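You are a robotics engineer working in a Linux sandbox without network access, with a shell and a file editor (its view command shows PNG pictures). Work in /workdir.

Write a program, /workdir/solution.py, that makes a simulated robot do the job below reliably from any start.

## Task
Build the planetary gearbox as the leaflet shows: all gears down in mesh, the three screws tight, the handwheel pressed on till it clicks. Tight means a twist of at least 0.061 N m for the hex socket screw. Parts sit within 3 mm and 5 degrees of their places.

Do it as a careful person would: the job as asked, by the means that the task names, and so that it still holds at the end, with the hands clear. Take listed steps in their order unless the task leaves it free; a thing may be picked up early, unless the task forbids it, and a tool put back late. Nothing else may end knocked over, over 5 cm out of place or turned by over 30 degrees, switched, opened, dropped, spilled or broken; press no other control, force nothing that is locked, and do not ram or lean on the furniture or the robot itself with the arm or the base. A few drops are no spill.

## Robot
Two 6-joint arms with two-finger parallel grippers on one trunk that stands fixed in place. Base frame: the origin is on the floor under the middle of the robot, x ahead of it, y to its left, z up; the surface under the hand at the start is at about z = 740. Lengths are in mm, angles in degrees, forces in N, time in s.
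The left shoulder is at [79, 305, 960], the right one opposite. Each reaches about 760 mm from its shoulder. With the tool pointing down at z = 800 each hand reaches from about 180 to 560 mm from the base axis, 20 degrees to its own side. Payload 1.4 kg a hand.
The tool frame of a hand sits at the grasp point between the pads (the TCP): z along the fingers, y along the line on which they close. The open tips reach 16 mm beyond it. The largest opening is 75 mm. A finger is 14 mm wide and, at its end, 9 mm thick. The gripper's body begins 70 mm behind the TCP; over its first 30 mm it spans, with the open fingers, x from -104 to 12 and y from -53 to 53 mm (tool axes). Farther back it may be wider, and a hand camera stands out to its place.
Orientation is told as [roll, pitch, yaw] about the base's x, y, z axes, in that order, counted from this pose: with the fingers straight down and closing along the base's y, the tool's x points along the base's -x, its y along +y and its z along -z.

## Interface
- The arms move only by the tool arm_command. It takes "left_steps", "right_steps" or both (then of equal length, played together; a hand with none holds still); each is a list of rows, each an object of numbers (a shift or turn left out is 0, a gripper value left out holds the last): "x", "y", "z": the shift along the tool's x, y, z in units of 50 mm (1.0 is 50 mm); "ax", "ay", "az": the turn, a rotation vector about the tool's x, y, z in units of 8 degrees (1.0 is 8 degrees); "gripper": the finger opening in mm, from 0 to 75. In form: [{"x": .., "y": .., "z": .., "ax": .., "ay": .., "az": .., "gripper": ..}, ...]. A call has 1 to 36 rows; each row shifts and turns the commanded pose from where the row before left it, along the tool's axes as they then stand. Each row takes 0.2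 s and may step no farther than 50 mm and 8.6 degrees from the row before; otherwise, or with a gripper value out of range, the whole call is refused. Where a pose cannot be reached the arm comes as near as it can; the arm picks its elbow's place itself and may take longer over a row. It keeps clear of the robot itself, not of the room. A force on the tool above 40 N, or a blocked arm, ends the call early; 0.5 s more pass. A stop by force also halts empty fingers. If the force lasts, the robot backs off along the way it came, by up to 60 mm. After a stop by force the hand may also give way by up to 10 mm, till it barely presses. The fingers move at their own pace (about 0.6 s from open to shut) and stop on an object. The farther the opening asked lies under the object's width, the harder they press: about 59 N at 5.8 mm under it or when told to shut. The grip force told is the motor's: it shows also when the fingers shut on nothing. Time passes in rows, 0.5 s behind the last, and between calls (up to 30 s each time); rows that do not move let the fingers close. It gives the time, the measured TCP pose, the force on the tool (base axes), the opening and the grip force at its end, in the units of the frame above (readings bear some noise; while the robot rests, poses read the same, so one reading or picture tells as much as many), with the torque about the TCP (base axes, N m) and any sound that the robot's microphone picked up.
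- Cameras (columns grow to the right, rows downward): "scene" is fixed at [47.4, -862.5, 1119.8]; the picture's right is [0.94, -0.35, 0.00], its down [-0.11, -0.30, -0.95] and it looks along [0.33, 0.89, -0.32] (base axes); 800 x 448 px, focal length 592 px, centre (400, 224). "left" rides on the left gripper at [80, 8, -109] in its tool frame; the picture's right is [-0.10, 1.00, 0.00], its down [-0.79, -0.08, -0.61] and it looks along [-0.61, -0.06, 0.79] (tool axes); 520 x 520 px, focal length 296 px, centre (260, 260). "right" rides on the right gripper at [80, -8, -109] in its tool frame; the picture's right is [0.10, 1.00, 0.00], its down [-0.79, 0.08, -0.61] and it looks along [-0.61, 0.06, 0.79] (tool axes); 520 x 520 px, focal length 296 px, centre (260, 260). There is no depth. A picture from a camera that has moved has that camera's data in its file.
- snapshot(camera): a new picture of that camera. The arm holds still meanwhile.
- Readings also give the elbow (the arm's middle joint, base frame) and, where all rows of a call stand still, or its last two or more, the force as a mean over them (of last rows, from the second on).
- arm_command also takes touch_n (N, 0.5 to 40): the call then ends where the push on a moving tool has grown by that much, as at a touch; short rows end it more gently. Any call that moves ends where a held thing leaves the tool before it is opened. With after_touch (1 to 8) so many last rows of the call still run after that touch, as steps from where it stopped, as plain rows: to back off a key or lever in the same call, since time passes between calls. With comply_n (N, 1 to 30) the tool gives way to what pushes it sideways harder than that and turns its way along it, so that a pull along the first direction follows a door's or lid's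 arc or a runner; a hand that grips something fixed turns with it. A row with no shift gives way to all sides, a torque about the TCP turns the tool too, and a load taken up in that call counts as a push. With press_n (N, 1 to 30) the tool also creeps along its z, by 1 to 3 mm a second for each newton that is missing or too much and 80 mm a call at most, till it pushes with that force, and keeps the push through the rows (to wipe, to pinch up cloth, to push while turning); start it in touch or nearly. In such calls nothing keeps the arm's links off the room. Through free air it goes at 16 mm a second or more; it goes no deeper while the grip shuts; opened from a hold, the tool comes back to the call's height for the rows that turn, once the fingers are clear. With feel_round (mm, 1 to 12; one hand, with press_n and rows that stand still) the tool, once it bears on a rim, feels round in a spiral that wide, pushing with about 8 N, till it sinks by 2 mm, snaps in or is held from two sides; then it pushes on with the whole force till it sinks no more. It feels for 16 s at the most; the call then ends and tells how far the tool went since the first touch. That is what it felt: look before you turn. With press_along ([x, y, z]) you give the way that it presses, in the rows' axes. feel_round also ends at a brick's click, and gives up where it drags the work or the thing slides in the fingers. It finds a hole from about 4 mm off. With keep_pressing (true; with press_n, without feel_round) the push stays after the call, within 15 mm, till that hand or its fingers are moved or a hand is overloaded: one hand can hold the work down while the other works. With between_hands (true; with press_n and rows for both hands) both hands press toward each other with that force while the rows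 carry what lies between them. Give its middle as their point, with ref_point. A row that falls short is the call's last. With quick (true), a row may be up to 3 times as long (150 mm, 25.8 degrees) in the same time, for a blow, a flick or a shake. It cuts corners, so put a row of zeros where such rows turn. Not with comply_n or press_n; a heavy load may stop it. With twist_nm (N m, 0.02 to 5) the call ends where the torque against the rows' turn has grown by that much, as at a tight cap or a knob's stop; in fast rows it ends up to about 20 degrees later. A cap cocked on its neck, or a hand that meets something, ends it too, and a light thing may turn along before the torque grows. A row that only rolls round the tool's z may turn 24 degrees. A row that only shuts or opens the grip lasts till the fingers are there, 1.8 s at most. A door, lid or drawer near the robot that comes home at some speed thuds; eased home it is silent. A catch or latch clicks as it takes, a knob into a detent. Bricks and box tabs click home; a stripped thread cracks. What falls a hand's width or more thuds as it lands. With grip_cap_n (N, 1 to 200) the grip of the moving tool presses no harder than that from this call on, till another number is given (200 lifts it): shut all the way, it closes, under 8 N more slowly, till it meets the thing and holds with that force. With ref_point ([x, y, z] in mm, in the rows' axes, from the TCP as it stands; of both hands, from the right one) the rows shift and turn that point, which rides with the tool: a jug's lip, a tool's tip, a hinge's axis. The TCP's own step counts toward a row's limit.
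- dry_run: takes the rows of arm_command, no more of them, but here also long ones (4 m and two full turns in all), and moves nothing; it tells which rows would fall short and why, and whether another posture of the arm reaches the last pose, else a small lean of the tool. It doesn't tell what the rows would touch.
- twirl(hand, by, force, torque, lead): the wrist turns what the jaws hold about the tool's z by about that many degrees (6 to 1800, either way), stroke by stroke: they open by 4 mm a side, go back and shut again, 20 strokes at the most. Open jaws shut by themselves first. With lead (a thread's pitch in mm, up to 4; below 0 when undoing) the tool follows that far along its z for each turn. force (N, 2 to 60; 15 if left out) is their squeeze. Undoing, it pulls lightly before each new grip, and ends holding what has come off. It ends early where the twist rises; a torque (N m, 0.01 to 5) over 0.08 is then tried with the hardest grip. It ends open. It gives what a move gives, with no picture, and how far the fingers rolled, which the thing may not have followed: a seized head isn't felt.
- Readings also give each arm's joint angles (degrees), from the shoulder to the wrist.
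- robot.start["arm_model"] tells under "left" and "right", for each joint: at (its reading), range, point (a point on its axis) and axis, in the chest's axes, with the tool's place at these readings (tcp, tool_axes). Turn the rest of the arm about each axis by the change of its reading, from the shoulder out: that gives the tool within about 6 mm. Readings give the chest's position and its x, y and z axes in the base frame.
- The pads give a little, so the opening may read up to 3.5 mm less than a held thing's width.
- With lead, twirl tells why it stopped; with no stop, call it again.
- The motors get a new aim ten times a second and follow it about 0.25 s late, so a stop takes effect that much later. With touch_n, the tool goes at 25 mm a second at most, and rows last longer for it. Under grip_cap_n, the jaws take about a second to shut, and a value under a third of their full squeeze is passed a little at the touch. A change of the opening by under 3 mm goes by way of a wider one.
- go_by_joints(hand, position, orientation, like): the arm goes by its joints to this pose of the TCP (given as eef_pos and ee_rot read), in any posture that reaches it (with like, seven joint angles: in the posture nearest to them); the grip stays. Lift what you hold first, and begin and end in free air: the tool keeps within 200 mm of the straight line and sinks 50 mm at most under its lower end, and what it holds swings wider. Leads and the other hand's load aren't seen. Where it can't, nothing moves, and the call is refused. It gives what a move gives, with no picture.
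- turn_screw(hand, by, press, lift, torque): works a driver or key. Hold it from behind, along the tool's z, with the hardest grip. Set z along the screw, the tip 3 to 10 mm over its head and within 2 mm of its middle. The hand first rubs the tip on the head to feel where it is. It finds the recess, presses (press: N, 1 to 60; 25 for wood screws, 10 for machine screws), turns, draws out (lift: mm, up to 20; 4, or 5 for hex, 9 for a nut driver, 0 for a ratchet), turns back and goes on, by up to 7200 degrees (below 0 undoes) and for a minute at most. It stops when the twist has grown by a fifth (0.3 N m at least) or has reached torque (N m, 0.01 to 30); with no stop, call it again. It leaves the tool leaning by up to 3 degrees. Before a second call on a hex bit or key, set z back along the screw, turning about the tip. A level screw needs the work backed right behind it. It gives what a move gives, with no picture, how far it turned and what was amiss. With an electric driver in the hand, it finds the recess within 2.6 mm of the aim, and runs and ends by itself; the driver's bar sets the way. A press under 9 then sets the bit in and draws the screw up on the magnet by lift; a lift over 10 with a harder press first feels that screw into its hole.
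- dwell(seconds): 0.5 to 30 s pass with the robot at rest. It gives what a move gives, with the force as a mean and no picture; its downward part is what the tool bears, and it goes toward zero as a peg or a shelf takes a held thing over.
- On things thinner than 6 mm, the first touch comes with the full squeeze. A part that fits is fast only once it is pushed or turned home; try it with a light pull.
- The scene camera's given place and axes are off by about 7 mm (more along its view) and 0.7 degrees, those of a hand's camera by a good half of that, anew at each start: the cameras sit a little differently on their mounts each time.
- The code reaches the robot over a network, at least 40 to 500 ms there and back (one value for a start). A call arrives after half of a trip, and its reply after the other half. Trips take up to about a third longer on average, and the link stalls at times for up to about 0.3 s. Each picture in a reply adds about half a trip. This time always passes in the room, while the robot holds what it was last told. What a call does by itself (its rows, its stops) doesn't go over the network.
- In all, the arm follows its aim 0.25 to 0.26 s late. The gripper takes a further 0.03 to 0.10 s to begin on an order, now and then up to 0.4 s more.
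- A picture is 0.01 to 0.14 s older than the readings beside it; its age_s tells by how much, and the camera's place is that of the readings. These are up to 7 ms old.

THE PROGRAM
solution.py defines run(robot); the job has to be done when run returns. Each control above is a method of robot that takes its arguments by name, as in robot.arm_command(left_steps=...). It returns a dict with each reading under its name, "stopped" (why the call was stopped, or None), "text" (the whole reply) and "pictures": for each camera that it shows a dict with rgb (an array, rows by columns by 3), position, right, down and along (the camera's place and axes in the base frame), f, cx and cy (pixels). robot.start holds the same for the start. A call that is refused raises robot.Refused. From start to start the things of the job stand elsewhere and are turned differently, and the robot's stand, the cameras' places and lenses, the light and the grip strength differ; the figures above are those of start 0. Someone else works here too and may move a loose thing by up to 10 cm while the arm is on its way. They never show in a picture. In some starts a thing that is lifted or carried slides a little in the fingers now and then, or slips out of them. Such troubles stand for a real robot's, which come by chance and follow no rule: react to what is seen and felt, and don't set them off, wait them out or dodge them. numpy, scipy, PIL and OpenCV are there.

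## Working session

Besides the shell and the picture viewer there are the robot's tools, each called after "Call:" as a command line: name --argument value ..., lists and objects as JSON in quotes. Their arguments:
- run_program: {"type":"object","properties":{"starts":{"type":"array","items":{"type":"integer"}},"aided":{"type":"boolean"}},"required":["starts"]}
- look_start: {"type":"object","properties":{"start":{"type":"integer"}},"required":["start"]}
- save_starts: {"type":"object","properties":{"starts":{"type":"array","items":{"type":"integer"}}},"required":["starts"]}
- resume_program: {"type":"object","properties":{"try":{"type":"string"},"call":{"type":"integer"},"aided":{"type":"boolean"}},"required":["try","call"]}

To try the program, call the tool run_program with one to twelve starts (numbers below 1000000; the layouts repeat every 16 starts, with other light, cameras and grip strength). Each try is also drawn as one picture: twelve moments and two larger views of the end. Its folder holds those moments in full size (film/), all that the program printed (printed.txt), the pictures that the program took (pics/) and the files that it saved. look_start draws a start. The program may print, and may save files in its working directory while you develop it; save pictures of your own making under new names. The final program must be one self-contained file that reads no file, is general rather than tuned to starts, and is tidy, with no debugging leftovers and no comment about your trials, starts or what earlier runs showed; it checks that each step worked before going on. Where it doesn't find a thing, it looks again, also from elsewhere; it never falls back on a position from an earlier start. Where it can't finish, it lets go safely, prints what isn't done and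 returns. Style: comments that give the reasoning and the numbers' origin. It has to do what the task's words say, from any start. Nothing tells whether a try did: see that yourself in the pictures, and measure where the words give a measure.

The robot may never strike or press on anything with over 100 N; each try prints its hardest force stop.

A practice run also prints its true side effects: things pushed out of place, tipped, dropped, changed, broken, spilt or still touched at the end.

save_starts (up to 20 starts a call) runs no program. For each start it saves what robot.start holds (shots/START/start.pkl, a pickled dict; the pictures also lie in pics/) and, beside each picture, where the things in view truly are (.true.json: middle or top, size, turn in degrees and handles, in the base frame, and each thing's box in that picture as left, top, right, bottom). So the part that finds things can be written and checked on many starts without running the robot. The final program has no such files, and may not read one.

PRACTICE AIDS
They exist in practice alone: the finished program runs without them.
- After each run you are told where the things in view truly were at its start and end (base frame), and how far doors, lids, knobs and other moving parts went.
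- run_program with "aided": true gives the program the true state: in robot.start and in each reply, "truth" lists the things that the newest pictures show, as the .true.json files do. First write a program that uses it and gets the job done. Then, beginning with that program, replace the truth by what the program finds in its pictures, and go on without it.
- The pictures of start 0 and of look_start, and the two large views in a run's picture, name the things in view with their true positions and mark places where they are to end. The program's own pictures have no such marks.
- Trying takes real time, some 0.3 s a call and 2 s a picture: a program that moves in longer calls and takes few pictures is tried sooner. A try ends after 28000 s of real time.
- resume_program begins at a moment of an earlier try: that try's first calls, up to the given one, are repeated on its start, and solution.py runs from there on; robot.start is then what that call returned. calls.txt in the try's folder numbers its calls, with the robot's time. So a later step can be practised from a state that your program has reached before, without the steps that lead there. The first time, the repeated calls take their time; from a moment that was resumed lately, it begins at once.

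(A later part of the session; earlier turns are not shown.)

```bash
cd /workdir; cat src/30_parts.py src/40_hand.py
```

```text
# ---------------------------------------------------------------- the parts
# Sizes were measured in close pictures. A part's own frame lies in the middle of its underside;
# its x goes through a tooth (through a gap of the ring, along an arm of the keeper).

def disc(radius, x=0.0, y=0.0):
    return circle(radius, 0, 40)[:, :2] + [x, y]


def box(x0, x1, y0, y1):
    return np.array([[x0, y0], [x1, y0], [x1, y1], [x0, y1]], float)


def toothed(count, flank):
    """Outline of a gear; flank lists (radius, half width) from a tooth's foot to its tip."""
    radii, widths = np.array(flank, float).T
    angles = np.degrees(widths / radii)
    angles = np.concatenate([-angles, angles[::-1]]) + np.arange(count)[:, None] * 360.0 / count
    return polar(np.concatenate([radii, radii[::-1]]), angles)[..., :2].reshape(-1, 2)


def three_arms(length, half_width):
    end = polar(half_width, np.arange(-90, 91, 15.0))[:, :2] + [length - half_width, 0]
    arm = np.vstack([end, polar(half_width / np.sin(np.radians(60)), 60.0)[:2]])
    return np.vstack([arm @ rz(angle)[:2, :2].T for angle in POST_ANGLES])


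def channels(rgb, sigma=0.6):
    return np.moveaxis(blur(rgb, sigma) + 6, -1, 0)


def blue(rgb):
    r, g, b = channels(rgb)
    return np.maximum(b - 0.7 * r - 0.5 * g, 0)


def yellow(rgb):
    r, g, b = channels(rgb)
    return np.maximum(np.minimum(g, 1.8 * r - g) - 1.7 * b, 0) * ramp(g / r, 0.64, 0.74)


def orange(rgb):
    r, g, b = channels(rgb)
    return np.maximum(r - 0.9 * g - 0.6 * b, 0) * ramp(g / r, 0.8, 0.7) * ramp(b / g, 0.9, 0.75)


def red(rgb):
    r, g, b = channels(rgb)
    return np.maximum(r - 1.6 * g, 0) * ramp(b / g, 0.65, 0.8)


def white(rgb):
    r, g, b = channels(rgb)
    return np.maximum(np.minimum(r, 3 * b - 2 * r), 0)


def bright(rgb):
    return np.log(channels(rgb, 0.4).mean(0) / 6)


def dark(rgb):
    """How much darker a spot is than what lies round it."""
    r = channels(rgb, 0.4)[0]
    return 1 - r / cv2.morphologyEx(blur(r, 1.0), cv2.MORPH_CLOSE, np.ones((25, 25), np.uint8))


class Kind:
    """A kind of part: a stack of prisms (bottom, top, outlines, shade of the side, shade of the top)."""

    def __init__(self, name, count, tint, layers, period=0.0, margin=3.0, fine=0.25):
        self.name, self.count, self.tint, self.layers = name, count, tint, layers
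        self.period = period            # the turn after which it looks the same; 0 if it is round
        self.margin, self.fine = margin, fine
        self.height = max(layer[1] for layer in layers)
        self.radius = max(np.linalg.norm(layer[2][0], axis=1).max() for layer in layers)

    def hull(self, pose, grown=0.0):
        rims = [circle(np.linalg.norm(outlines[0], axis=1).max() + grown, z, 16)
                for bottom, top, outlines, _, _ in self.layers for z in (0 if bottom == top else bottom, top)]
        return pose.at(np.vstack(rims))

    def draw(self, eye, yaw, half, step):
        """Shades and support of the part, as a camera at eye casts it on the plane at its mid-height."""
        size = 2 * round(half / step) + 1
        shades, support = np.zeros((2, 2 * size, 2 * size), np.uint8)
        slope = flat(eye) / max(eye[2] - self.height, 1.0)
        for bottom, top, outlines, side, face in self.layers:
            outlines = [points @ rz(yaw)[:2, :2].T for points in outlines]
            for z in np.linspace(bottom, top, 1 + int(np.ceil((top - bottom) * slope / max(step, 0.5)))):
                grow = (eye[2] - self.height / 2) / (eye[2] - z)
                cast = [np.rint((((points - eye[:2]) * grow + eye[:2]) * 2 / step + size - 0.5) * 16).astype(np.int32)
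                        for points in outlines]
                cv2.fillPoly(shades, cast, int(250 * (face if z == top else side)), shift=4)
                cv2.fillPoly(support, cast, 1, shift=4)
        shades = cv2.resize(shades.astype(np.float32) / 250, (size, size), interpolation=cv2.INTER_AREA)
        support = cv2.distanceTransform(1 - support[::2, ::2], cv2.DIST_L2, 3) <= self.margin / step
        return shades, support.astype(np.float32)

    def match(self, view, image, mask, pose, reach, step, yaws):
        """The best of the poses near this one, by correlation over what is not hidden."""
        eye = pose.inverse().at(view.camera.p)
        plane = pose @ Pose([0, 0, self.height / 2])
        half = self.radius + self.margin + 1 + self.height / 2 * min(flat(eye) / max(eye[2] - self.height, 1), 3)
        wide = (round(half / step) + round(reach / step) + 1) * step
        patch = view.from_above(image, plane, wide, step)
        seen = (view.from_above(mask, plane, wide, step) > 0.99).astype(np.float32)
        patch = patch * seen / max(float((patch * seen).max()), 1e-6)

        def total(a, b):
            return cv2.matchTemplate(a, b, cv2.TM_CCORR)
        results = []
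        for yaw in yaws:
            shades, support = self.draw(eye, yaw, half, step)
            shades = blur(shades, 0.9 / view.scale(pose.p) / step) * support
            n, both = total(seen, support) + 1e-3, total(patch, shades)
            found, wanted = total(patch, support), total(seen, shades)
            spread = (total(patch * patch, support) - found ** 2 / n) * (total(seen, shades ** 2) - wanted ** 2 / n)
            share = wanted / shades.sum()
            scores = (both - found * wanted / n) / np.sqrt(np.maximum(spread, 0) + (0.004 * n) ** 2) * (share > 0.2)
            column, row, score = peak(scores)
            results.append((score, column, row, share[round(row), round(column)], yaw))
        best = int(np.argmax([result[0] for result in results]))
        score, column, row, share, yaw = results[best]
        if 0 < best < len(yaws) - 1:
            a, c = results[best - 1][0], results[best + 1][0]
            yaw += (yaws[1] - yaws[0]) * 0.5 * (a - c) / min(a - 2 * score + c, -1e-9)
        middle = (len(scores) - 1) / 2
        pose = pose @ Pose([(column - middle) * step, (row - middle) * step, 0], rz(yaw))
        pose.score, pose.share = score, float(share)
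        return pose

    def fit(self, view, pose, reach=6.0, hidden=(), any_yaw=True, coarse=False):
        """The part's pose in a view, sought in the plane of the given one; with .score and visible .share."""
        image, mask = view.tinted(self.tint), view.free_of(hidden).astype(np.float32)
        step = max(0.8 / view.scale(pose.p), self.radius / 60, reach / 60)
        count = int(np.ceil(np.radians(self.period) * self.radius / max(2 * step, 1.2))) if any_yaw else 0
        count = min(count, 20)
        yaws = np.arange(count) * self.period / count if count > 1 else [0.0]
        pose = self.match(view, image, mask, pose, reach, step, yaws)
        if coarse:
            return pose
        notch = self.period / count if count > 1 else min(self.period / 6, 3.0)
        for spread in (notch, notch / 2):
            pose = self.match(view, image, mask, pose, 2 * step, self.fine, [-spread, 0, spread] if notch else [0.0])
        return pose


PLANET = Kind("planet", 3, blue, [
    (0, 14, [toothed(18, [(15.4, 1.7), (18, 1.35), (19.6, 0.7)]), disc(7)], 0.55, 1)], period=20)
SUN = Kind("sun gear", 1, yellow, [
    (0, 14, [toothed(12, [(9.4, 1.5), (12, 1.35), (13.6, 0.65)])], 0.55, 1),
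    (14, 28, [disc(5)], 0.7, 1), (28, 38, [disc(4)], 0.7, 1)], period=30)
RING = Kind("ring gear", 1, orange, [
    (0, 15, [disc(57), toothed(48, [(46.4, 2.3), (48, 1.75), (50.5, 0.85)])], 0.45, 1)], period=7.5, fine=0.4)
KEEPER = Kind("keeper", 1, white, [
    (0, 8, [three_arms(55, 7), disc(5.5)] + [disc(2.75, *polar(30, a)[:2]) for a in POST_ANGLES], 0.5, 1)],
    period=120, fine=0.3)
HANDWHEEL = Kind("handwheel", 1, red, [(0, 16, [disc(16.5)], 0.6, 1)])
# A bearing's steel mirrors its surroundings; the dark seal between its rings is what shows steadily.
BEARING = Kind("bearing", 3, bright, [(7, 7, [disc(11), disc(4.2)], 1, 1), (7, 7, [disc(9.25), disc(6)], 0.2, 0.2)],
               margin=0, fine=0.2)
SCREW = Kind("screw", 3, dark, [(0, 10, [disc(2.5)], 1, 1), (10, 15, [disc(4)], 1, 0.9)], fine=0.2)
PARTS = (BEARING, SUN, PLANET, RING, KEEPER, SCREW, HANDWHEEL)

# The board that carries the bearings and the key's holder; its frame lies on the bench under the key.
BOARD_TOP, HOLDER_TOP, HANDLE_BOTTOM, HANDLE_TOP = 12.0, 60.0, 108.0, 135.0
PEGS = [(15.0, 55.0 + 46 * k) for k in range(3)]
HANDLE = Kind("key", 1, red, [(0, HANDLE_TOP - HANDLE_BOTTOM, [box(-36, 36, -10, 10)], 0.7, 1)], period=180, fine=1.0)
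BOARD = Kind("board", 1, dark, [
    (0, BOARD_TOP, [box(-57, 39, -33, 176)], 1, 0),
    (BOARD_TOP, BOARD_TOP, [disc(2.8, -31, 75 + 38 * k) for k in range(3)], 1, 1),
    (BOARD_TOP, 18, [disc(6, *peg) for peg in PEGS], 0.8, 0.8),
    (18, 23, [disc(3.5, *peg) for peg in PEGS], 0.8, 0.8),
    (BOARD_TOP, HOLDER_TOP, [disc(10.5)], 0.7, 0.7)], period=360, fine=1.0)


def wood(rgb):
    r, g, b = channels(rgb, 1.0)
    return (b < 0.86 * g) & (b > 0.42 * g) & (g > 0.72 * r) & (g < r)


def wood_level(view):
    """How bright the bench is in this picture."""
    return float(np.median(np.append(view.rgb[..., 0][view.tinted(wood) > 0], 150)))


def blobs(mask):
    """Middle, area and longest extent (pixels) of each patch in a mask."""
    _, _, stats, middles = cv2.connectedComponentsWithStats(mask.astype(np.uint8))
    return zip(middles[1:], stats[1:, 4], stats[1:, 2:4].max(1))


def hunches(view, kind, z):
    """Places where a patch of the right colour and size suggests a part that stands at height z."""
    image = view.tinted(kind.tint) * view.free
    if kind is BEARING:
        mask = cv2.morphologyEx((view.tinted(white) > 25).astype(np.uint8), cv2.MORPH_CLOSE, np.ones((5, 5)))
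        mask = (mask > 0) & (view.free > 0)
    elif kind is SCREW:
        mask = (image > 0.55) & (view.tinted(white) < 60)
    elif kind is KEEPER:
        mask = image > 0.7 * wood_level(view)
    else:
        mask = image > 12
    for middle, area, extent in blobs(mask):
        place = view.locate(middle, z + kind.height / 2)
        size = view.scale(place) * np.hypot(2 * kind.radius, kind.height)
        if 0.4 * size < extent < 1.7 * size and area > 0.03 * size ** 2 and flat(place - view.camera.p) < 620:
            yield Pose([place[0], place[1], z])


def wood_around(view, kind, pose):
    """The share of wood in what lies round a part; the leaflet's drawings have none."""
    around = pose.at(np.vstack([circle(kind.radius + gap, 0) for gap in (6, 12)]))
    open_view = view.shows(around, view.free_of([kind.hull(pose, 2)]))
    return np.mean(sample(view.tinted(wood), view.project(around[open_view]))) if open_view.sum() > 8 else 0.0


def sightings(view, kind, z):
    """The parts of one kind that a view shows, roughly."""
    found = []
    for guess in hunches(view, kind, z):
        if kind is HANDLE or wood_around(view, kind, guess) > 0.4:
            pose = kind.fit(view, guess, 0.8 * kind.radius + 2, coarse=True)
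            if pose.score > 0.6 and pose.share > 0.45:
                pose.view, pose.weight = view, (pose.score - 0.5) * pose.share * min(view.scale(pose.p), 1.0)
                found.append(pose)
    return found


def agree(poses, within):
    """Merge sightings of the same thing; those that most pictures bear out come first."""
    groups = []
    for pose in sorted(poses, key=lambda pose: -pose.weight):
        group = next((group for group in groups if flat(group[0].p - pose.p) < within), None)
        if group is None:
            groups.append([pose])
        else:
            group.append(pose)
    merged = []
    for group in groups:
        weights = np.array([pose.weight for pose in group])
        pose = Pose(np.average([pose.p for pose in group], 0, weights ** 2), group[0].R)
        pose.weight, pose.group = weights.sum(), group
        merged.append(pose)
    return sorted(merged, key=lambda pose: -pose.weight)

# ---------------------------------------------------------------- the arms
# Friction makes each joint stop short of its command (degrees, measured from the readings).
TRAIL_DOWN = np.array([0.0, 0.85, 0.25, -0.25, 0.0, 0.0])       # on a straight way down
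TRAIL_UP = np.array([0.0, -0.8, -0.85, 0.6, 0.0, 0.0])
WRIST_FRICTION = 0.4
SWING_FRICTION = 0.3            # of the first joint, either way
SWING_PLAY = 0.17               # its gear's play to either side, which the readings do not show
STIFFNESS = 0.38                # N for each mm that the command lies below what the tool touches


class Hand:
    """One arm. Poses given to and by it are true ones: the readings, corrected by the calibration."""

    def __init__(self, robot, name):
        self.robot, self.name = robot, name
        self.side = 1 if name == "right" else -1
        self.offsets, self.mount = np.zeros(6), camera_mount(self.side)
        self.fingers, self.sightings = None, []
        self.hold = None                    # the tool's pose in the frame of the part that it holds
        self.q, self.play = None, 0.0
        self.read(robot.start)
        self.aim = self.q.copy()            # the commanded joint angles
        self.aim_known = True

    def read(self, reply):
        self.reply = reply
        axes = Rotation.from_euler("xyz", reply[self.name + "_ee_rot"], degrees=True).as_matrix() @ DOWN
        q = inverse(Pose(reply[self.name + "_eef_pos"], axes), self.side)
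        if q is None:
            q = np.delete(reply[self.name + "_joint angles"], 2)
        if self.q is not None:
            self.play = np.clip(q[0] - self.q[0], -SWING_PLAY, SWING_PLAY)
        q[0] -= self.play
        self.q = q
        self.opening = reply[self.name + "_opening"]
        self.force = np.array(reply[self.name + "_force"])
        return reply

    def true_pose(self, q):
        return forward(q + self.offsets, self.side)

    @property
    def pose(self):
        return self.true_pose(self.q)

    def joints(self, pose):
        """The readings at which the tool truly has this pose, or None."""
        q = inverse(pose, self.side)
        return None if q is None else q - self.offsets

    def outward(self, place):
        """The yaw at which the camera lies between this place and the arm's first axis."""
        return heading(place - shoulder(self.side))

    def look(self):
        return View(self, self.robot.snapshot(camera=self.name)["pictures"][self.name])

    def send(self, aims, grip=None, **options):
        """Command these joint angles one row each, in as many calls as it takes."""
        for first in range(0, len(aims), 36):
            rows, last = [], forward(self.aim, self.side)
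            for aim in aims[first:first + 36]:
                pose = forward(aim, self.side)
                shift, turned = last.R.T @ (pose.p - last.p) / 50, turn_vector(last.R.T @ pose.R) / 8
                rows.append(dict(zip(("x", "y", "z", "ax", "ay", "az"), map(float, [*shift, *turned]))))
                if grip is not None:
                    rows[-1]["gripper"] = float(grip)
                last, self.aim = pose, np.array(aim)
            reply = self.read(self.robot.arm_command(**{self.name + "_steps": rows}, **options))
            if reply["stopped"] or "short" in reply["text"] or "press_n" in options:
                self.lose_aim()
                break
        return reply

    def lose_aim(self):
        """The robot has set its commanded pose itself, to somewhere near the present one."""
        self.aim, self.aim_known = self.q.copy(), False

    def reset_aim(self):
        """Make the commanded pose a known one again; only in free air."""
        if self.aim_known:
            return
        pose = forward(self.q, self.side)
        angles = Rotation.from_matrix(pose.R @ DOWN).as_euler("xyz", degrees=True)
        try:
            self.aim = self.q.copy()
            self.read(self.robot.go_by_joints(hand=self.name, position=pose.p.tolist(), orientation=angles.tolist(),
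                                              like=np.insert(self.q, 2, 0).tolist()))
            self.aim_known = True
        except self.robot.Refused:
            pass

    def rows_to(self, start, goal, step):
        """Joint angles on the way from one set to another, at most step mm and 8 degrees apart."""
        a, b = forward(start, self.side), forward(goal, self.side)
        way = [forward(start + (goal - start) * share, self.side) for share in np.linspace(0, 1, 9)]
        length = 8 * max(np.linalg.norm(u.p - v.p) for u, v in zip(way, way[1:]))
        angle = 8 * max(np.linalg.norm(turn_vector(u.R.T @ v.R)) for u, v in zip(way, way[1:]))
        count = int(np.ceil(max(length / step, angle / 8, 1)))
        aims = []
        for share in np.arange(1, count + 1) / count:
            q = start + (goal - start) * share
            pose = forward(q, self.side)
            # Joint space never leaves the reach; short ways are made straight, long ones level.
            straight = a.p + (b.p - a.p) * share
            place = straight if flat(b.p - a.p) < 60 else np.append(pose.p[:2], straight[2])
            better = inverse(Pose(place, pose.R), self.side)
            aims.append(better if leeway(better) > 0 else q)
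        return aims

    def go(self, *poses, step=30.0, grip=None, rest=1):
        """Move through these poses; friction leaves the tool up to about 8 mm short."""
        aims = [self.aim]
        for pose in poses:
            goal = self.joints(pose)
            if leeway(goal) < -2:
                raise Trouble("a place is out of reach")
            aims += self.rows_to(aims[-1], np.clip(goal, LOWEST, HIGHEST), step)
        return self.send(aims[1:] + [aims[-1]] * rest, grip)

    def set_grip(self, opening, **options):
        return self.send([self.aim], opening, **options)

    def toward(self, q, place):
        """Joint angles like q, but with the TCP at this place; the last two joints and the pitch are kept."""
        ways = np.array([[0, 0, 0, 0, 0, 0], [1, 0, 0, 0, 0, 0], [0, 1, 0, -1, 0, 0], [0, 0, 1, -1, 0, 0]], float)
        for _ in range(5):
            places = self.true_pose(q + 0.01 * ways).p
            slopes = (places[1:] - places[0]).T * 100
            q = q + np.clip(np.linalg.lstsq(slopes, place - places[0], rcond=0.02)[0], -15, 15) @ ways[1:]
        return q

    def lifted(self, q, height):
        return self.toward(q, self.true_pose(q).p + UP * height)

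    def sink(self, goal, push=0.0, step=4.0, fresh=False, grip=None, rest=1):
        """Move to a pose that lies mainly below, and there press with push (N) on what is in the way.

        Only on a steady way down is the joints' trailing the same each time, so all fine corrections
        are made on the way down. fresh tells that the last move was of another kind.
        """
        wanted = self.joints(goal)
        if wanted is None:
            raise Trouble("a place is out of reach")
        aim = self.aim.copy()
        for joint in (4, 5):
            # The wrist's last joints stick and slip, so small errors are left to the other joints.
            error = wanted[joint] - self.q[joint]
            if abs(error) > (0.3 if fresh else 0.8):
                aim[joint] = wanted[joint] + np.sign(error) * WRIST_FRICTION
            else:
                wanted[joint] = self.q[joint]
        if not fresh:
            wanted[3] += np.sum(self.q[1:4] - wanted[1:4])
        wanted = self.toward(wanted, goal.p)
        aim[1:4] = wanted[1:4] + (TRAIL_DOWN if fresh else self.aim - self.q)[1:4]
        # The first joint stands still on the way down and has to be brought over its friction and play.
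        swing = wanted[0] - self.q[0]
        aim[0] = wanted[0] + np.sign(swing) * (SWING_FRICTION + SWING_PLAY) if abs(swing) > 0.03 else self.q[0] + self.play
        start = self.aim.copy()
        start[[0, 4, 5]] += np.clip(aim - start, -2, 2)[[0, 4, 5]]
        aims = self.rows_to(start, aim, step)
        if push:
            aims += self.rows_to(aim, self.lifted(aim, -push / STIFFNESS), step)
        return self.send(aims + aims[-1:] * rest, grip)

    def rise(self, height, step=10.0, grip=None):
        """Go straight up from where the tool stands."""
        level = self.aim.copy()
        level[1:4] = self.q[1:4] + TRAIL_UP[1:4]
        aims = self.rows_to(self.aim, level, 15.0)
        return self.send(aims + self.rows_to(level, self.lifted(level, height), step), grip)

    def ease(self):
        """Take the push off, without moving."""
        aim = self.aim.copy()
        aim[1:4] = self.q[1:4] + 0.5 * TRAIL_DOWN[1:4]
        return self.send(self.rows_to(self.aim, aim, 10.0))
```

```bash
cd /workdir; cat src/50_room.py src/55_grasp.py src/60_job.py
```

```text
# ---------------------------------------------------------------- free room

def along_line(corners, spacing):
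    """Points on a chain of straight lines, at most spacing apart."""
    corners = np.array(corners, float)
    return np.vstack([np.linspace(a, b, 2 + int(np.linalg.norm(b - a) / spacing)) for a, b in zip(corners, corners[1:])])


def gripper_points(opening):
    """Points on the gripper's underside in the tool frame (from the description and from pictures)."""
    points = []
    for sign in (1, -1):
        for tip, knee, root in ((0, 0, 0), (7, 10, 25)):
            edge = [(7, root, -53), (7, knee, -18), (6, tip, TIP), (-6, tip, TIP), (-21, tip, -1), (-62, knee, -38),
                    (-100, knee, -66)]
            points.append((along_line(edge, 5) + [0, opening / 2, 0]) * [1, sign, 1])
    for z in (-68, -100):
        points.append(along_line([(12, -50, z), (12, 50, z), (-104, 50, z), (-104, -50, z), (12, -50, z)], 10))
    points.append(along_line([(-45, -50, -68), (-45, 50, -68)], 10))
    points.append(circle(90, -150, 36) - [TCP_FROM_WRIST[0], 0, 0])                 # the wrist's motor
    for y in (-18, 0, 18):                                                          # the camera on its bar
        points.append(along_line([(10, y / 2, -117), (64, y, -117), (80, y, -106), (96, y, -122)], 8))
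    return np.vstack(points)


class Room:
    """What stands on the bench, as upright blocks with rounded corners, and the leaflets behind them."""

    def __init__(self, backdrop):
        self.backdrop = backdrop
        self.blocks = []

    def add(self, pose, top, radius=0.0, at=(0, 0), half=(0, 0), hollow=-1e3):
        """A block in the frame of a pose: a box of these half sizes, grown by radius, with a round hollow."""
        self.blocks.append([*pose.at([*at, top]), np.radians(pose.yaw), *half, radius, hollow])

    def add_part(self, kind, pose):
        if kind is KEEPER:
            for angle in POST_ANGLES:
                self.add(pose @ Pose([0, 0, 0], rz(angle)), kind.height, 7, (24, 0), (24, 0))
        elif kind is RING:
            self.add(pose, kind.height, kind.radius, hollow=46)
        elif kind is SUN:
            self.add(pose, 14, kind.radius)
            self.add(pose, kind.height, 5)
        else:
            self.add(pose, kind.height, kind.radius)

    def add_base(self, base):
        self.add(base, DISC_TOP, DISC_RADIUS)
        self.add(base, POST_TOP, 3)
        for angle in POST_ANGLES:
            self.add(base, POST_TOP, 4, polar(POST_CIRCLE, angle)[:2])

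    def add_board(self, board):
        self.add(board, BOARD_TOP, 0, (-9, 71.5), (48, 104.5))
        self.add(board, HOLDER_TOP, 10.5)
        self.add(board, HANDLE_TOP, 0, half=(36, 10))
        for peg in PEGS:
            self.add(board, 18, 6, peg)
            self.add(board, 23, 3.5, peg)

    def gaps(self, points, floor=0.0):
        """Distance from each point to the nearest thing that is higher than floor; below 0 inside it."""
        blocks = np.array([block for block in self.blocks if block[2] > floor + 0.5])
        x, y, top, yaw, half_x, half_y, radius, hollow = blocks.T
        dx, dy = points[:, :1] - x, points[:, 1:2] - y
        u = np.abs(dx * np.cos(yaw) + dy * np.sin(yaw)) - half_x
        v = np.abs(dy * np.cos(yaw) - dx * np.sin(yaw)) - half_y
        beside = np.hypot(np.maximum(u, 0), np.maximum(v, 0)) + np.minimum(np.maximum(u, v), 0) - radius
        beside, above = np.maximum(beside, hollow - np.hypot(dx, dy)), points[:, 2:] - top
        gaps = np.hypot(np.maximum(beside, 0), np.maximum(above, 0)) + np.minimum(np.maximum(beside, above), 0)
        # The leaflets lean back by about 32 degrees from the upright.
        before = np.interp(points[:, 1], *self.backdrop) - points[:, 0]
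        return np.minimum(gaps.min(1), 0.85 * before + 0.53 * (points[:, 2] - TABLE))

    def clearance(self, tool, opening, floor=0.0):
        """How free a gripper is at this pose. Its upper parts are less well known and must keep farther off."""
        points = gripper_points(opening)
        return float(np.min(self.gaps(tool.at(points), floor) - 5 * ramp(points[:, 2], -20, -60)))


class Bench:
    """A map of where the views show bare wood, and where the white leaflets begin behind the parts."""
    STEP, MIDDLE, HALF = 5.0, Pose([600, 0, TABLE]), 700

    def __init__(self, views):
        def laid_flat(view, mask):
            return view.from_above(mask.astype(np.float32) * view.free, self.MIDDLE, self.HALF, self.STEP)
        seen = sum(laid_flat(view, view.free) for view in views)
        self.wood = sum(laid_flat(view, view.tinted(wood)) for view in views) / np.maximum(seen, 1)
        paper = sum(laid_flat(view, view.tinted(white) > 0.9 * wood_level(view)) for view in views)
        ticks = np.arange(len(seen)) * self.STEP - self.HALF
        sheets = (paper > self.wood * seen) & (ticks + self.MIDDLE.p[0] > 400)
        sheets = cv2.morphologyEx(sheets.astype(np.uint8), cv2.MORPH_CLOSE, np.ones((7, 7)))
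        sheets = cv2.morphologyEx(sheets, cv2.MORPH_OPEN, np.ones((15, 7)))         # wider than any part
        front = np.argmax(sheets, 1)
        # A leaflet stands on the bench; pale floor beyond the bench's end has no wood before it.
        standing = sheets.any(1) & (self.wood[np.arange(len(front)), front - 8] > 0.5)
        standing = cv2.blur(standing[:, None].astype(np.float32), (1, 21))[:, 0] > 0.45
        front = np.where(standing & sheets.any(1), ticks[front] + self.MIDDLE.p[0], 1200.0)
        self.backdrop = ticks, cv2.erode(front[:, None], np.ones((5, 1)))[:, 0] - self.STEP

    def bare(self, points):
        return np.nan_to_num(sample(self.wood, (points[..., :2] - self.MIDDLE.p[:2] + self.HALF) / self.STEP))

# ---------------------------------------------------------------- grasps

class Grip:
    """How a kind of part is held: where on the part, how wide it is there, and how high the fingertips end."""

    def __init__(self, width, tips, gap, at=0.0, ways=(0.0,), straddle=None):
        self.width, self.tips, self.at, self.ways = width, tips, at, ways
        self.opening = width + 2 * gap
        self.straddle = straddle or self.opening        # the opening at which the tips reach the ground beside it


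# at is the distance from the part's middle along its x; ways are the tool's yaws in the part's frame.
GRIPS = {
    BEARING: Grip(22, 0.5, 5),
    SUN: Grip(10, 17, 7, straddle=42),          # by the shaft: the teeth must stay free
    PLANET: Grip(39, 1.5, 6),                   # the pads close on two teeth each
    RING: Grip(10.5, 2, 7, 51.7, (90, -90)),    # by its wall; it is wider than the gripper
    KEEPER: Grip(14, 0.7, 7, 21, (0,)),         # across an arm, with the hub toward the camera
    SCREW: Grip(8, 10, 7),                      # by the head
    HANDWHEEL: Grip(33, 5, 7),
}
LEANS = (0, 7, -7, 14, -14, -21, 21, 28, 35, 42, 48)
HOVER = 50.0


def holding(kind, yaw, lean):
    """The tool's pose in a part's frame."""
    grip = GRIPS[kind]
    # A leaning finger ends in a corner 5 mm off its middle, and should meet the part 3 mm above that.
    height = grip.tips + TIP * np.cos(np.radians(lean)) + 5 * abs(np.sin(np.radians(lean)))
    back = (height - grip.tips - 3) * np.tan(np.radians(lean))
    return Pose(polar(-back, yaw, height) + [grip.at, 0, 0], tool_axes(yaw, lean))


def alike(kind, pose):
    """All the poses in which a part looks the same."""
    return [pose @ Pose([0, 0, 0], rz(angle)) for angle in np.arange(0, 360, kind.period or 6.0)]


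def effort(hand, room, tool, opening, floor):
    """How awkward a tool pose and the way down to it are; infinite where they are not possible."""
    spare = min(leeway(hand.joints(pose)) for pose in (tool, tool.moved(UP * HOVER), tool.moved(-UP * 15)))
    if spare < 2:
        return np.inf
    clear = room.clearance(tool, opening, floor)
    if clear < -1:
        return np.inf
    swing = wrap(tool.yaw + 180 - hand.outward(tool.p))
    return 3 * ramp(spare, 14, 2) ** 2 + 6 * ramp(clear, 6, -1) ** 2 + 0.4 * (swing / 90) ** 2


def best_pick(hand, room, thing, lean, way):
    """The least effort to take a thing with this lean, and the thing's pose that goes with it."""
    hold, grip = holding(thing.kind, way, lean), GRIPS[thing.kind]
    options = []
    for pose in alike(thing.kind, thing.pose):
        tool = pose @ hold
        cost = effort(hand, room, tool.moved(-UP * grip.tips), grip.straddle, pose.p[2])
        if cost < np.inf:
            eye = (tool @ hand.mount).p
            for rise in (0, HOVER):         # the key may stand between the camera and the part
                cost += 0.7 * (room.gaps(np.linspace(pose.p + UP * 40, eye + UP * rise, 20)).min() < 5)
        options.append((cost, pose))
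    return min(options, key=lambda option: option[0])


def best_place(hand, room, kind, seats, hold, floor=0.0):
    """The least effort to set a held part on one of these seats, and that seat as the part should lie."""
    opening = GRIPS[kind].width + 6
    options = [(effort(hand, room, pose @ hold, opening, floor), pose) for seat in seats for pose in alike(kind, seat)]
    return min(options, key=lambda option: option[0])


def clear_way(hand, room, goal, opening, load=None):
    """Poses that lead the hand to a goal, as low as the things on the bench allow; load: points in the tool frame."""
    start = hand.pose
    points = gripper_points(opening)[::3]
    points = points if load is None else np.vstack([points, load])

    def raised(pose, z):
        """High poses reach less far, so they are drawn in toward the shoulder."""
        pose = Pose([*pose.p[:2], max(z, pose.p[2])], pose.R)
        for _ in range(25):
            if leeway(hand.joints(pose)) > 1:
                break
            pose = pose.moved(polar(-8, hand.outward(pose.p)))
        return pose
    ways = []
    for z in range(int(min(start.p[2], goal.p[2])), 975, 15):
        way = [raised(start, z), raised(goal, z), goal]
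        if min(leeway(hand.joints(pose)) for pose in way[:2]) < -2:
            continue
        aims = hand.rows_to(hand.joints(way[0]), hand.joints(way[1]), 20)
        # On its way the tool sags by up to 12 mm and cuts the corners.
        clear = min(room.gaps(hand.true_pose(q).at(points) - UP * 12).min() for q in aims)
        if clear > 12:
            return way
        ways.append((clear, way))
    if not ways or max(clear for clear, _ in ways) < 0:
        raise Trouble("there is no clear way")
    return max(ways, key=lambda way: way[0])[1]

# ---------------------------------------------------------------- the job

class Thing:
    """A part and where it is: on the bench, or once it is built in, in the base's frame."""

    def __init__(self, kind, pose):
        self.kind, self.pose = kind, pose


class Job:
    def __init__(self, robot):
        self.robot = robot
        self.hands = [Hand(robot, "right"), Hand(robot, "left")]
        self.views = []                 # the wide pictures in which parts are looked for
        self.base = self.board = self.bench = None
        self.loose, self.built = [], []

    def park(self, hand):
        hand.go(Pose([270, -380 * hand.side, 950], tool_axes(0)), step=45, rest=0)

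    def first_look(self, hand):
        """Wide pictures from the bench's near edge, where nothing tall stands; they also show the fingers."""
        views = [View(hand, self.robot.start["pictures"][hand.name])]
        for x, y, yaw in ((265, 380, -10), (265, 260, 0), (275, 140, 15)):
            hand.go(Pose([x, -y * hand.side, 935], tool_axes(yaw * hand.side)), step=45, rest=2)
            views.append(hand.look())
        hand.fingers = views[0], finger_edges(views)
        calibrate([hand], Pose([0, 0, TABLE]))
        for view in views:
            view.update()
        self.views += views
        return views

    def sight_base(self, view, near=None):
        """Add a view of the base to its hand's calibration, if it shows well."""
        base, score = spot_base(view, near)
        if score < 0.45:
            return False
        base = fit_base(view, base, doubt=10, tilt_doubt=3, find_yaw=True)
        if base is None or base.posts_seen < 2 or base.rim_points < 45:
            return False
        view.hand.sightings.append((view.q, view.camera.inverse() @ base))
        self.base = calibrate([hand for hand in self.hands if hand.sightings], self.base or
                              Pose([*base.p[:2], TABLE], rz(base.yaw)))
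        return True

    def study_base(self, hand):
        """Look at the base from several sides and heights, which tells the arm's joint offsets apart."""
        for swing, ahead, height, lean in ((0, 20, 170, 0), (-50, 40, 130, 0), (-85, 30, 90, 0), (0, 45, 90, 0),
                                           (50, 40, 130, 0), (85, 30, 90, 0), (0, -20, 150, 20)):
            yaw = hand.outward(self.base.p) + swing
            place = self.base.p + polar(ahead, yaw, height)
            while leeway(hand.joints(Pose(place, tool_axes(yaw, lean)))) < 6:
                # Too far for this arm: look from nearer its shoulder, with the tool leaning a little.
                place = place - polar(10, hand.outward(place))
                lean = min(lean + 1.5, 25)
                yaw = heading(self.base.p - place + polar(110, yaw))
            hand.go(Pose(place, tool_axes(yaw, lean)), grip=75, rest=2)
            view = hand.look()
            ok = self.sight_base(view, self.base.p)
            note("base", hand.name, swing, place, ok, hand.offsets, self.base.p, self.base.yaw)
            self.views.append(view)

    def wide_look(self, hand):
        """Pictures of the bench from above, with shut fingers, which hide less."""
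        for x, y, yaw in ((250, 130, 25), (390, 90, 25), (440, 250, 0), (400, 400, -15), (250, 380, -10)):
            hand.go(Pose([x, -y * hand.side, 945], tool_axes(yaw * hand.side, 3)), step=45, grip=0, rest=2)
            self.views.append(hand.look())

    def survey(self):
        for hand in self.hands:
            for view in self.first_look(hand)[::-1]:
                view.update()
                if self.sight_base(view):
                    break
            self.park(hand)
        if self.base is None:
            raise Trouble("the base was not found")
        for hand in self.hands:
            self.study_base(hand)
            self.wide_look(hand)
            self.park(hand)
        for view in self.views:
            view.update()

    def take_stock(self):
        """Find the loose parts, the board and the leaflets; parts seen from several places refine the calibration."""
        seen = {kind: [pose for view in self.views for pose in sightings(view, kind, TABLE)]
                for kind in PARTS if kind is not BEARING}
        marks = [[(pose.view, pose.at([0, 0, kind.height / 2])) for pose in best.group if pose.share > 0.8]
                 for kind in seen for best in agree(seen[kind], 30)[:kind.count]]
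        rays = [(pose, pose.view.project(pose.at([0, 0, kind.height / 2])), kind.height / 2)
                for kind in seen for pose in seen[kind]]
        self.base = calibrate(self.hands, self.base, [mark for mark in marks if len(mark) > 1])
        for view in self.views:
            view.update()
        for pose, pixel, height in rays:
            pose.p = pose.view.locate(pixel, TABLE + height) - UP * height
        self.bench = Bench(self.views)
        seen[BEARING] = [pose for view in self.views for pose in sightings(view, BEARING, TABLE + BOARD_TOP)]
        self.board = self.find_board(agree(seen[BEARING], 12)[:3])
        self.loose = []
        for kind in PARTS:
            found = [pose for pose in agree(seen[kind], 10 + kind.radius / 4) if self.plausible(kind, pose)]
            self.loose += [Thing(kind, pose) for pose in found[:kind.count]]

    def plausible(self, kind, pose):
        """Pegs, holes and posts look like screws, but no part lies inside another thing."""
        if kind is BEARING:
            return True
        return self.room().gaps(pose.at([[0, 0, 1.0]]))[0] > 0 and (kind is RING or len(pose.group) > 1)

    def find_board(self, bearings):
        """The board's pose, from the key's red handle and then from the board's own dark edges and pegs."""
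        handles = agree([pose for view in self.views for pose in sightings(view, HANDLE, TABLE + HANDLE_BOTTOM)], 25)
        if not handles or not bearings:
            raise Trouble("the board with the key was not found")
        handle = handles[0]
        side = np.sign(np.median([handle.inverse().at(pose.p)[1] for pose in bearings]))
        guess = Pose([*handle.p[:2], TABLE], rz(handle.yaw + (0 if side > 0 else 180)))
        fits = []
        for view in sorted(self.views, key=lambda view: flat(view.camera.p - guess.p)):
            if view.shows(guess.at(np.column_stack([BOARD.layers[0][2][0], np.zeros(4)]))).sum() > 2 and len(fits) < 4:
                image, mask = view.tinted(dark), view.free_of([HANDLE.hull(handle)]).astype(np.float32)
                pose = BOARD.match(view, image, mask, guess, 20, 2.0, np.arange(-8, 8.1, 2))
                fits.append(BOARD.match(view, image, mask, pose, 3, 1.0, [-1, 0, 1]))
        fits = [pose for pose in fits if pose.score > 0.4]
        note("board", guess.p, guess.yaw, [(f.p, f.yaw, f.score) for f in fits])
        if not fits:
            return guess
        return Pose(np.median([pose.p for pose in fits], 0),
                    guess.R @ rz(np.median([wrap(pose.yaw - guess.yaw) for pose in fits])))

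    def room(self, without=None):
        room = Room(self.bench.backdrop)
        room.add_base(self.base)
        room.add_board(self.board)
        for thing in self.loose:
            if thing is not without:
                room.add_part(thing.kind, thing.pose)
        for thing in self.built:
            if thing is not without:
                room.add_part(thing.kind, self.base @ thing.pose)
        return room
```

```bash
cd /workdir; cat src/65_work.py dev/dbg.py dev/common.py dev/r1.py dev/r3.py dev/build.sh dev/off.py dev/sn.py
```

```text
    # ------------------------------------------------------------ moving parts

    def travel(self, hand, goal, opening=None, thing=None):
        """Bring a hand to a pose over the bench, with the other one out of its way."""
        for other in self.hands:
            if other is not hand and flat(other.pose.p - [270, -380 * other.side, 0]) > 40:
                self.park(other)
        hand.reset_aim()
        load = None if thing is None else thing.kind.hull(hand.hold.inverse())
        way = clear_way(hand, self.room(thing), goal, max(hand.opening, opening or 0), load)
        hand.go(way[0], step=20, rest=1)
        hand.go(*way[1:2], step=35, grip=opening, rest=1)
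        hand.go(goal, step=15, rest=1)

    def in_the_way(self, thing):
        """Tall things that may hide a loose part."""
        key = self.board @ Pose([0, 0, HANDLE_BOTTOM])
        return [key.at([[x, y, z] for x in (-39, 39) for y in (-13, 13) for z in (-3, 30)])]

    def refind(self, hand, thing, reach, any_yaw=False):
        """Take a picture and correct a loose thing's pose; tells whether it showed."""
        view = hand.look()
        pose = thing.kind.fit(view, thing.pose, reach, self.in_the_way(thing), any_yaw)
        note(" refind", thing.kind.name, pose.p - thing.pose.p, wrap(pose.yaw - thing.pose.yaw), pose.score, pose.share)
        snap(view, "find", thing.kind, pose)
        if pose.score < 0.55 or pose.share < 0.4:
            return False
        if thing.kind.period:
            pose = pose @ Pose([0, 0, 0], rz(wrap(pose.yaw - thing.pose.yaw, thing.kind.period) + thing.pose.yaw - pose.yaw))
        thing.pose = pose
        if thing.kind is BEARING:
            self.refind_board(view, thing)
        return True

    def refind_board(self, view, thing):
        """A bearing on the board may lie flat, sit on a peg or lean on a peg's shoulder."""
        if not -30 < self.board.inverse().at(thing.pose.p)[1] < 180:
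            return
        mask = view.free_of(self.in_the_way(thing) + [BEARING.hull(thing.pose, 1)]).astype(np.float32)
        board = BOARD.match(view, view.tinted(dark), mask, self.board, 5, 1.0, [-1, 0, 1])
        note(" board", board.p - self.board.p, board.yaw - self.board.yaw, board.score, board.share)
        if board.score > 0.5:
            self.board = board
        seen = view.project(thing.pose.at([0, 0, 7]))
        if flat(self.peg_offset(view.locate(seen, TABLE + 25))) < 5 and thing.pose.p[2] < TABLE + 15:
            thing.pose = Pose(view.locate(seen, TABLE + 25) - UP * 7, thing.pose.R)

    def peg_offset(self, place):
        return min((place - self.board.at([*peg, 0]) for peg in PEGS), key=flat)

    def pick(self, hand, thing, hold):
        kind, grip = thing.kind, GRIPS[thing.kind]
        self.travel(hand, (thing.pose @ hold).moved(UP * HOVER), grip.straddle)
        if not self.refind(hand, thing, 15, any_yaw=True):
            raise Trouble("lost")
        hand.sink((thing.pose @ hold).moved(UP * (kind.height - grip.tips + 12)), fresh=True)
        self.refind(hand, thing, 5)
        # The open tips touch the ground beside the part: that tells its height better than any picture.
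        ground = TABLE + BOARD_TOP * (thing.pose.p[2] > TABLE + 6)
        touch = Pose([*thing.pose.p[:2], ground - grip.tips], thing.pose.R) @ hold
        hand.sink(touch.moved(UP * 6))
        note(" before touch", hand.pose.p - touch.p)
        hand.sink(touch.moved(-UP * 7), rest=2)
        drop = hand.pose.p[2] - touch.p[2]
        note(" touch", hand.pose.p - touch.p, turn_vector(hand.pose.R @ touch.R.T), hand.force)
        thing.pose = thing.pose.moved(UP * drop)
        self.refind(hand, thing, 5)
        goal = thing.pose @ hold
        if goal.p[2] > hand.pose.p[2] + 2 or flat(goal.p - hand.pose.p) > 1.5:
            hand.rise(goal.p[2] - hand.pose.p[2] + 25)
            hand.sink(goal.moved(UP * 10), fresh=True, grip=grip.opening)
            self.refind(hand, thing, 4)
            goal = thing.pose @ hold
            hand.sink(goal.moved(UP * 4))
            hand.sink(goal, rest=2)
        else:
            hand.ease()
        note(" at grasp", (goal.inverse() @ hand.pose).p)
        hand.set_grip(0)
        hand.hold = thing.pose.inverse() @ hand.pose
        note(" shut", hand.opening, (goal.inverse() @ hand.pose).p)
        self.see_held(hand, thing, hand.look(), 4)
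        hand.rise(35)
        self.see_held(hand, thing, hand.look(), 4)

    def see_held(self, hand, thing, view, reach, hidden=()):
        before = view.tool @ hand.hold.inverse()
        pose = thing.kind.fit(view, before, reach, hidden, any_yaw=False)
        snap(view, "held", thing.kind, pose)
        note(" held", (view.tool.inverse() @ pose).p, view.tool.R.T @ (pose.p - before.p), wrap(pose.yaw - before.yaw), pose.score, pose.share, hand.opening)
        if pose.score > 0.55:
            hand.hold = pose.inverse() @ view.tool
        return pose.score > 0.55

    def see_base(self, hand, thing, view, doubt=4.0):
        hidden = [thing.kind.hull(view.tool @ hand.hold.inverse(), 1)] if thing else []
        base = fit_base(view, self.base, hidden, doubt)
        note(" base", None if base is None else (base.p - self.base.p, wrap(base.yaw - self.base.yaw), base.R[:2, 2] * 57.3, base.rim_points, base.posts_seen))
        if base is not None:
            self.base = base
        return base is not None

    def insert(self, hand, thing, seat, entry, push=4.0, off=np.zeros(3), again=False):
        """Lower the held part onto its seat (in the base's frame); entry is the height at which it first meets something."""
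        def tool(height):
            return (self.base @ Pose([*seat.p[:2], height], seat.R) @ hand.hold).moved(off)

        def where():
            part = self.base.inverse() @ hand.pose @ hand.hold.inverse()
            return np.array([*(part.p - seat.p), wrap(part.yaw - seat.yaw), *part.R[:2, 2] * 57.3])
        if not again:
            self.travel(hand, tool(entry + 35), thing=thing)
            view = hand.look()
            self.see_base(hand, thing, view)
            self.see_held(hand, thing, view, 3)
        hand.sink(tool(entry + 14), fresh=True)
        a = where()
        hand.sink(tool(entry + 9))
        view = hand.look()
        self.see_base(hand, thing, view, 2)
        self.see_held(hand, thing, view, 2)
        b = where()
        hand.sink(tool(entry + 5))
        c = where()
        hand.sink(tool(entry + 1.5))
        view = hand.look()
        self.see_base(hand, thing, view, 2)
        snap(view, "entry", thing.kind, self.base @ seat)
        note(" @ stages", a[:3], b[:3], c[:3], where())
        hand.sink(tool(entry - 3), push=push, step=3, rest=3)
        note(" @ in", where(), hand.force)
        if where()[2] + seat.p[2] > entry - 4:
            r = hand.send([hand.aim] * 2, press_n=8, feel_round=3)
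            note(" @ felt", where(), r["text"].split("\n")[0][:300], r["stopped"])
            print(r["text"][:1500] if not hasattr(self, "told") else "", end=""); self.told = 1
        else:
            hand.sink(tool(seat.p[2]), push=push, step=3, rest=3)
        view = hand.look()
        self.see_base(hand, thing, view, 2)
        self.see_held(hand, thing, view, 2)
        note(" @ down", where(), hand.force)
        return where()[2]

    def let_go(self, hand, thing):
        hand.ease()
        hand.set_grip(GRIPS[thing.kind].width + 7)
        hand.rise(50)
        hand.hold = None

# ---- development only
import pickle, time
np.set_printoptions(suppress=True, linewidth=200, precision=2)
_log = open("log.txt", "a")
def note(*a):
    def f(x):
        return f"{x:.2f}" if isinstance(x, (float, np.floating)) else " ".join(map(f, x)) if isinstance(x, (tuple, list)) else "[" + " ".join(f"{v:.1f}" for v in x.ravel()) + "]" if isinstance(x, np.ndarray) else str(x)
    print(*map(f, a), file=_log, flush=True)
def keep(name, obj):
    pickle.dump(obj, open(name + ".pkl", "wb"))
def freeze(job):
    """Picklable state of a job."""
    return dict(base=(job.base.p, job.base.R), hands=[dict(name=h.name, offsets=h.offsets, mount=(h.mount.p, h.mount.R),
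        fingers=h.fingers and h.fingers[1], sightings=[(q, s.p, s.R) for q, s in h.sightings]) for h in job.hands])
def frozen_view(v):
    return dict(hand=v.hand.name, rgb=v.rgb.astype(np.uint8), q=v.q, opening=v.opening, focal=v.focal, centre=v.centre)

_snaps = []
def snap(view, tag, kind=None, pose=None):
    d = frozen_view(view); d.update(offsets=view.hand.offsets, mount=(view.hand.mount.p, view.hand.mount.R), tag=tag,
        kind=kind and kind.name, pose=pose and (pose.p, pose.R))
    _snaps.append(0)
    note("   #", len(_snaps) - 1, tag)
    with open("snaps.pkl", "ab") as f:
        pickle.dump(d, f)
def thaw_job(robot, path):
    S = pickle.load(open(path, "rb"))
    job = Job(robot)
    for h, d in zip(job.hands, S["state"]["hands"]):
        h.offsets, h.mount = d["offsets"], Pose(*d["mount"])
    job.base, job.board = Pose(*S["state"]["base"]), Pose(*S["board"])
    job.bench = Bench.__new__(Bench); job.bench.__dict__.update(S["bench"])
    K = {k.name: k for k in PARTS}
    job.loose = [Thing(K[n], Pose(p, R)) for n, p, R in S["loose"]]
    job.built = [Thing(K[n], Pose(p, R)) for n, p, R in S.get("built", [])]
    return job
def freeze_job(job, name):
    keep(name, dict(state=freeze(job), loose=[(t.kind.name, t.pose.p, t.pose.R) for t in job.loose], built=[(t.kind.name, t.pose.p, t.pose.R) for t in job.built],
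        board=(job.board.p, job.board.R), bench=job.bench.__dict__))
def direct(job, thing, seats, hands=None):
    room = job.room(thing); o = []
    for h in hands or job.hands:
        for lean in LEANS:
            if o and (lean / 15) ** 2 > min(x[0] for x in o): continue
            for way in GRIPS[thing.kind].ways:
                c, p = best_pick(h, room, thing, lean, way)
                if c == np.inf: continue
                hold = holding(thing.kind, way, lean)
                c2, s = best_place(h, room, thing.kind, [job.base @ s for s in seats], hold, TABLE + 10)
                o.append((c + c2 + (lean / 15) ** 2, h, hold, p, job.base.inverse() @ s, lean))
    return min(o, key=lambda x: x[0])
def do(job, thing, seats, entry, push=4.0):
    c, hand, hold, thing.pose, seat, lean = direct(job, thing, seats)
    note("==", thing.kind.name, c, hand.name, lean, thing.pose.p, seat.p)
    job.pick(hand, thing, hold)
    r = job.insert(hand, thing, seat, entry, push)
    job.let_go(hand, thing)
    snap(hand.look(), "after")
    job.loose.remove(thing); thing.pose = seat; job.built.append(thing)
    print(thing.kind.name, round(r, 1), hand.reply["time_s"])
def run(robot):
    cv2.setNumThreads(1)
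    job = Job(robot); t=time.process_time()
    job.survey()
    keep("survey", dict(state=freeze(job), views=[frozen_view(v) for v in job.views]))
    print([len(h.sightings) for h in job.hands], 'cpu', time.process_time()-t)
def run(robot):
    job = thaw_job(robot, "/workdir/runs/009_start32/stock.pkl")
    h = job.hands[0]; h.lose_aim(); h.reset_aim()
    P = Pose([330, -90, 850], tool_axes(35)); h.go(P); q0 = h.joints(P)
    def dith(tag):
        h.send([q0 + np.array([.5, 1, -1, .8, .6, .6]) * 2.5 * (1 - i / 16) * (-1) ** i for i in range(16)] + [q0])
        print(tag, h.aim - h.q - [h.play, 0, 0, 0, 0, 0], h.reply["time_s"])
    dith("0"); dith("1"); dith("2")
    for k in range(4): h.read(robot.dwell(seconds=20))
    dith("dwell")
    for k in range(10): h.send([h.aim])
    dith("still calls")
    for k in range(5):
        up = h.lifted(q0, 40); h.send(h.rows_to(h.aim, up, 12) + [up]); h.send(h.rows_to(up, q0, 2) + [q0])
    dith("updown")
    h.lose_aim(); h.reset_aim(); dith("reset")
    for v in (0.004, 0.014):
        a = h.pose
        h.read(robot.arm_command(right_steps=[{"y": v}] * 36)); h.read(robot.arm_command(right_steps=[{"y": v}] * 36)); print(v, (a.inverse() @ h.pose).p, v * 72 * 50)
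#!/bin/bash
# build.sh [extra files...]  -> solution.py ; dev/sol.py is the importable library
cd /workdir; cat src/*.py > dev/sol.py; cat src/*.py "$@" > solution.py; python3 -m pyflakes solution.py 2>/dev/null; python3 -c "import ast;ast.parse(open('solution.py').read())"
cat dev/dbg.py | sed 's/open("log.txt", "a")/__import__("sys").stdout/' >> dev/sol.py
from sol import *
import glob,sys
class FR:
    def __init__(s,r): s.start=r
R0=pickle.load(open('/workdir/shots/0/start.pkl','rb'))
def thaw(state):
    H={}
    for d in state['hands']:
        h=Hand(FR(R0),d['name']);h.offsets=d['offsets'];h.mount=Pose(*d['mount']);H[h.name]=h;h.sightings=[(q,Pose(p,R)) for q,p,R in d["sightings"]];h._f=d["fingers"]
    return H
def mkview(H,d):
    v=View.__new__(View);v.hand=H[d['hand']];v.rgb=d['rgb'].astype(np.float32);v.q=d['q'];v.opening=d['opening'];v.focal=d['focal'];v.centre=d['centre'];v.size=np.array([520,520]);v.tints={}
    if 'offsets' in d: v.hand.offsets=d['offsets'];v.hand.mount=Pose(*d['mount'])
    v.update();return v
def load(path):
    S,H,V=_load(path)
    for h in H.values(): h.fingers=[v for v in V if v.hand is h][0],h._f
    return S,H,V
def _load(path):
    S=pickle.load(open(path,'rb'));H=thaw(S['state']);return S,H,[mkview(H,d) for d in S['views']]
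def u8(im): return np.ascontiguousarray(np.clip(im,0,255).astype(np.uint8)[...,::-1])
def show(ims,cols,size=None,out='/workdir/view/a.png'):
    ims=[cv2.resize(i,(size,size),interpolation=cv2.INTER_CUBIC if size>i.shape[0] else cv2.INTER_AREA) if size else i for i in ims]
    ims=[np.dstack([i]*3) if i.ndim==2 else i for i in ims]
    while len(ims)%cols: ims.append(0*ims[0])
    cv2.imwrite(out,np.vstack([np.hstack(ims[i:i+cols]) for i in range(0,len(ims),cols)]))
def top(im): return np.ascontiguousarray(im.transpose(1,0,2)[::-1,::-1] if im.ndim==3 else im.T[::-1,::-1])
import json
def truth(s):
    T={}
    for f in glob.glob(f'/workdir/shots/{s%16}/pics/*.true.json'):
        d=json.load(open(f));d=d if isinstance(d,list) else d['things']
        for t in d: T[tuple(t['centre'])]=t
    return list(T.values())
def mkjob(path):
    S,H,V=load(path);j=Job(FR(R0));j.hands=[H['right'],H['left']];j.views=V;j.base=Pose(*S['state']['base']);return j
from off import *
K={k.name:k for k in PARTS}
def snaps(run):
    out=[];f=open(f'/workdir/runs/{run}/snaps.pkl','rb')
    while 1:
        try: out.append(pickle.load(f))
        except EOFError: return out
def sview(d):
    H={n:Hand(FR(R0),n) for n in('left','right')};return mkview(H,d)
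def crop(d,w=130,S=300,draw=True,at=None):
    v=sview(d);pose=Pose(*d['pose']) if d['pose'] else None;k=K.get(d['kind'])
    c=v.project(at if at is not None else pose.at([0,0,k.height/2]) if pose else v.tool.at([0,0,30]))
    M=np.array([[-S/w,0,S/2+c[0]*S/w],[0,-S/w,S/2+c[1]*S/w]]);im=cv2.warpAffine(u8(v.rgb),M,(S,S),flags=cv2.INTER_CUBIC)
    if pose and draw:
        for b,t,O,_,_ in k.layers:
            for o in O:
                p=v.project(pose.at(np.column_stack([o,0*o[:,0]+t])))@M[:,:2].T+M[:,2]
                for x,y in p[::max(1,len(p)//20) if len(p)<60 else 1]: cv2.circle(im,(int(round(x)),int(round(y))),0,(0,255,0),2 if len(p)<60 else 1)
    return im
if __name__=='__main__':
    D=snaps(sys.argv[1]);w=int(sys.argv[2]);S=int(sys.argv[3]);ims=[]
    idx=[i for a in sys.argv[5:] for i in (range(int(a.split('-')[0]),int(a.split('-')[-1])+1))]
    for i in idx:
        if i>=len(D): continue
        im=crop(D[i],w,S);cv2.putText(im,f"{i} {D[i]['tag']}",(3,14),0,.5,(0,255,255),1);ims.append(im)
    show(ims,int(sys.argv[4]))
```

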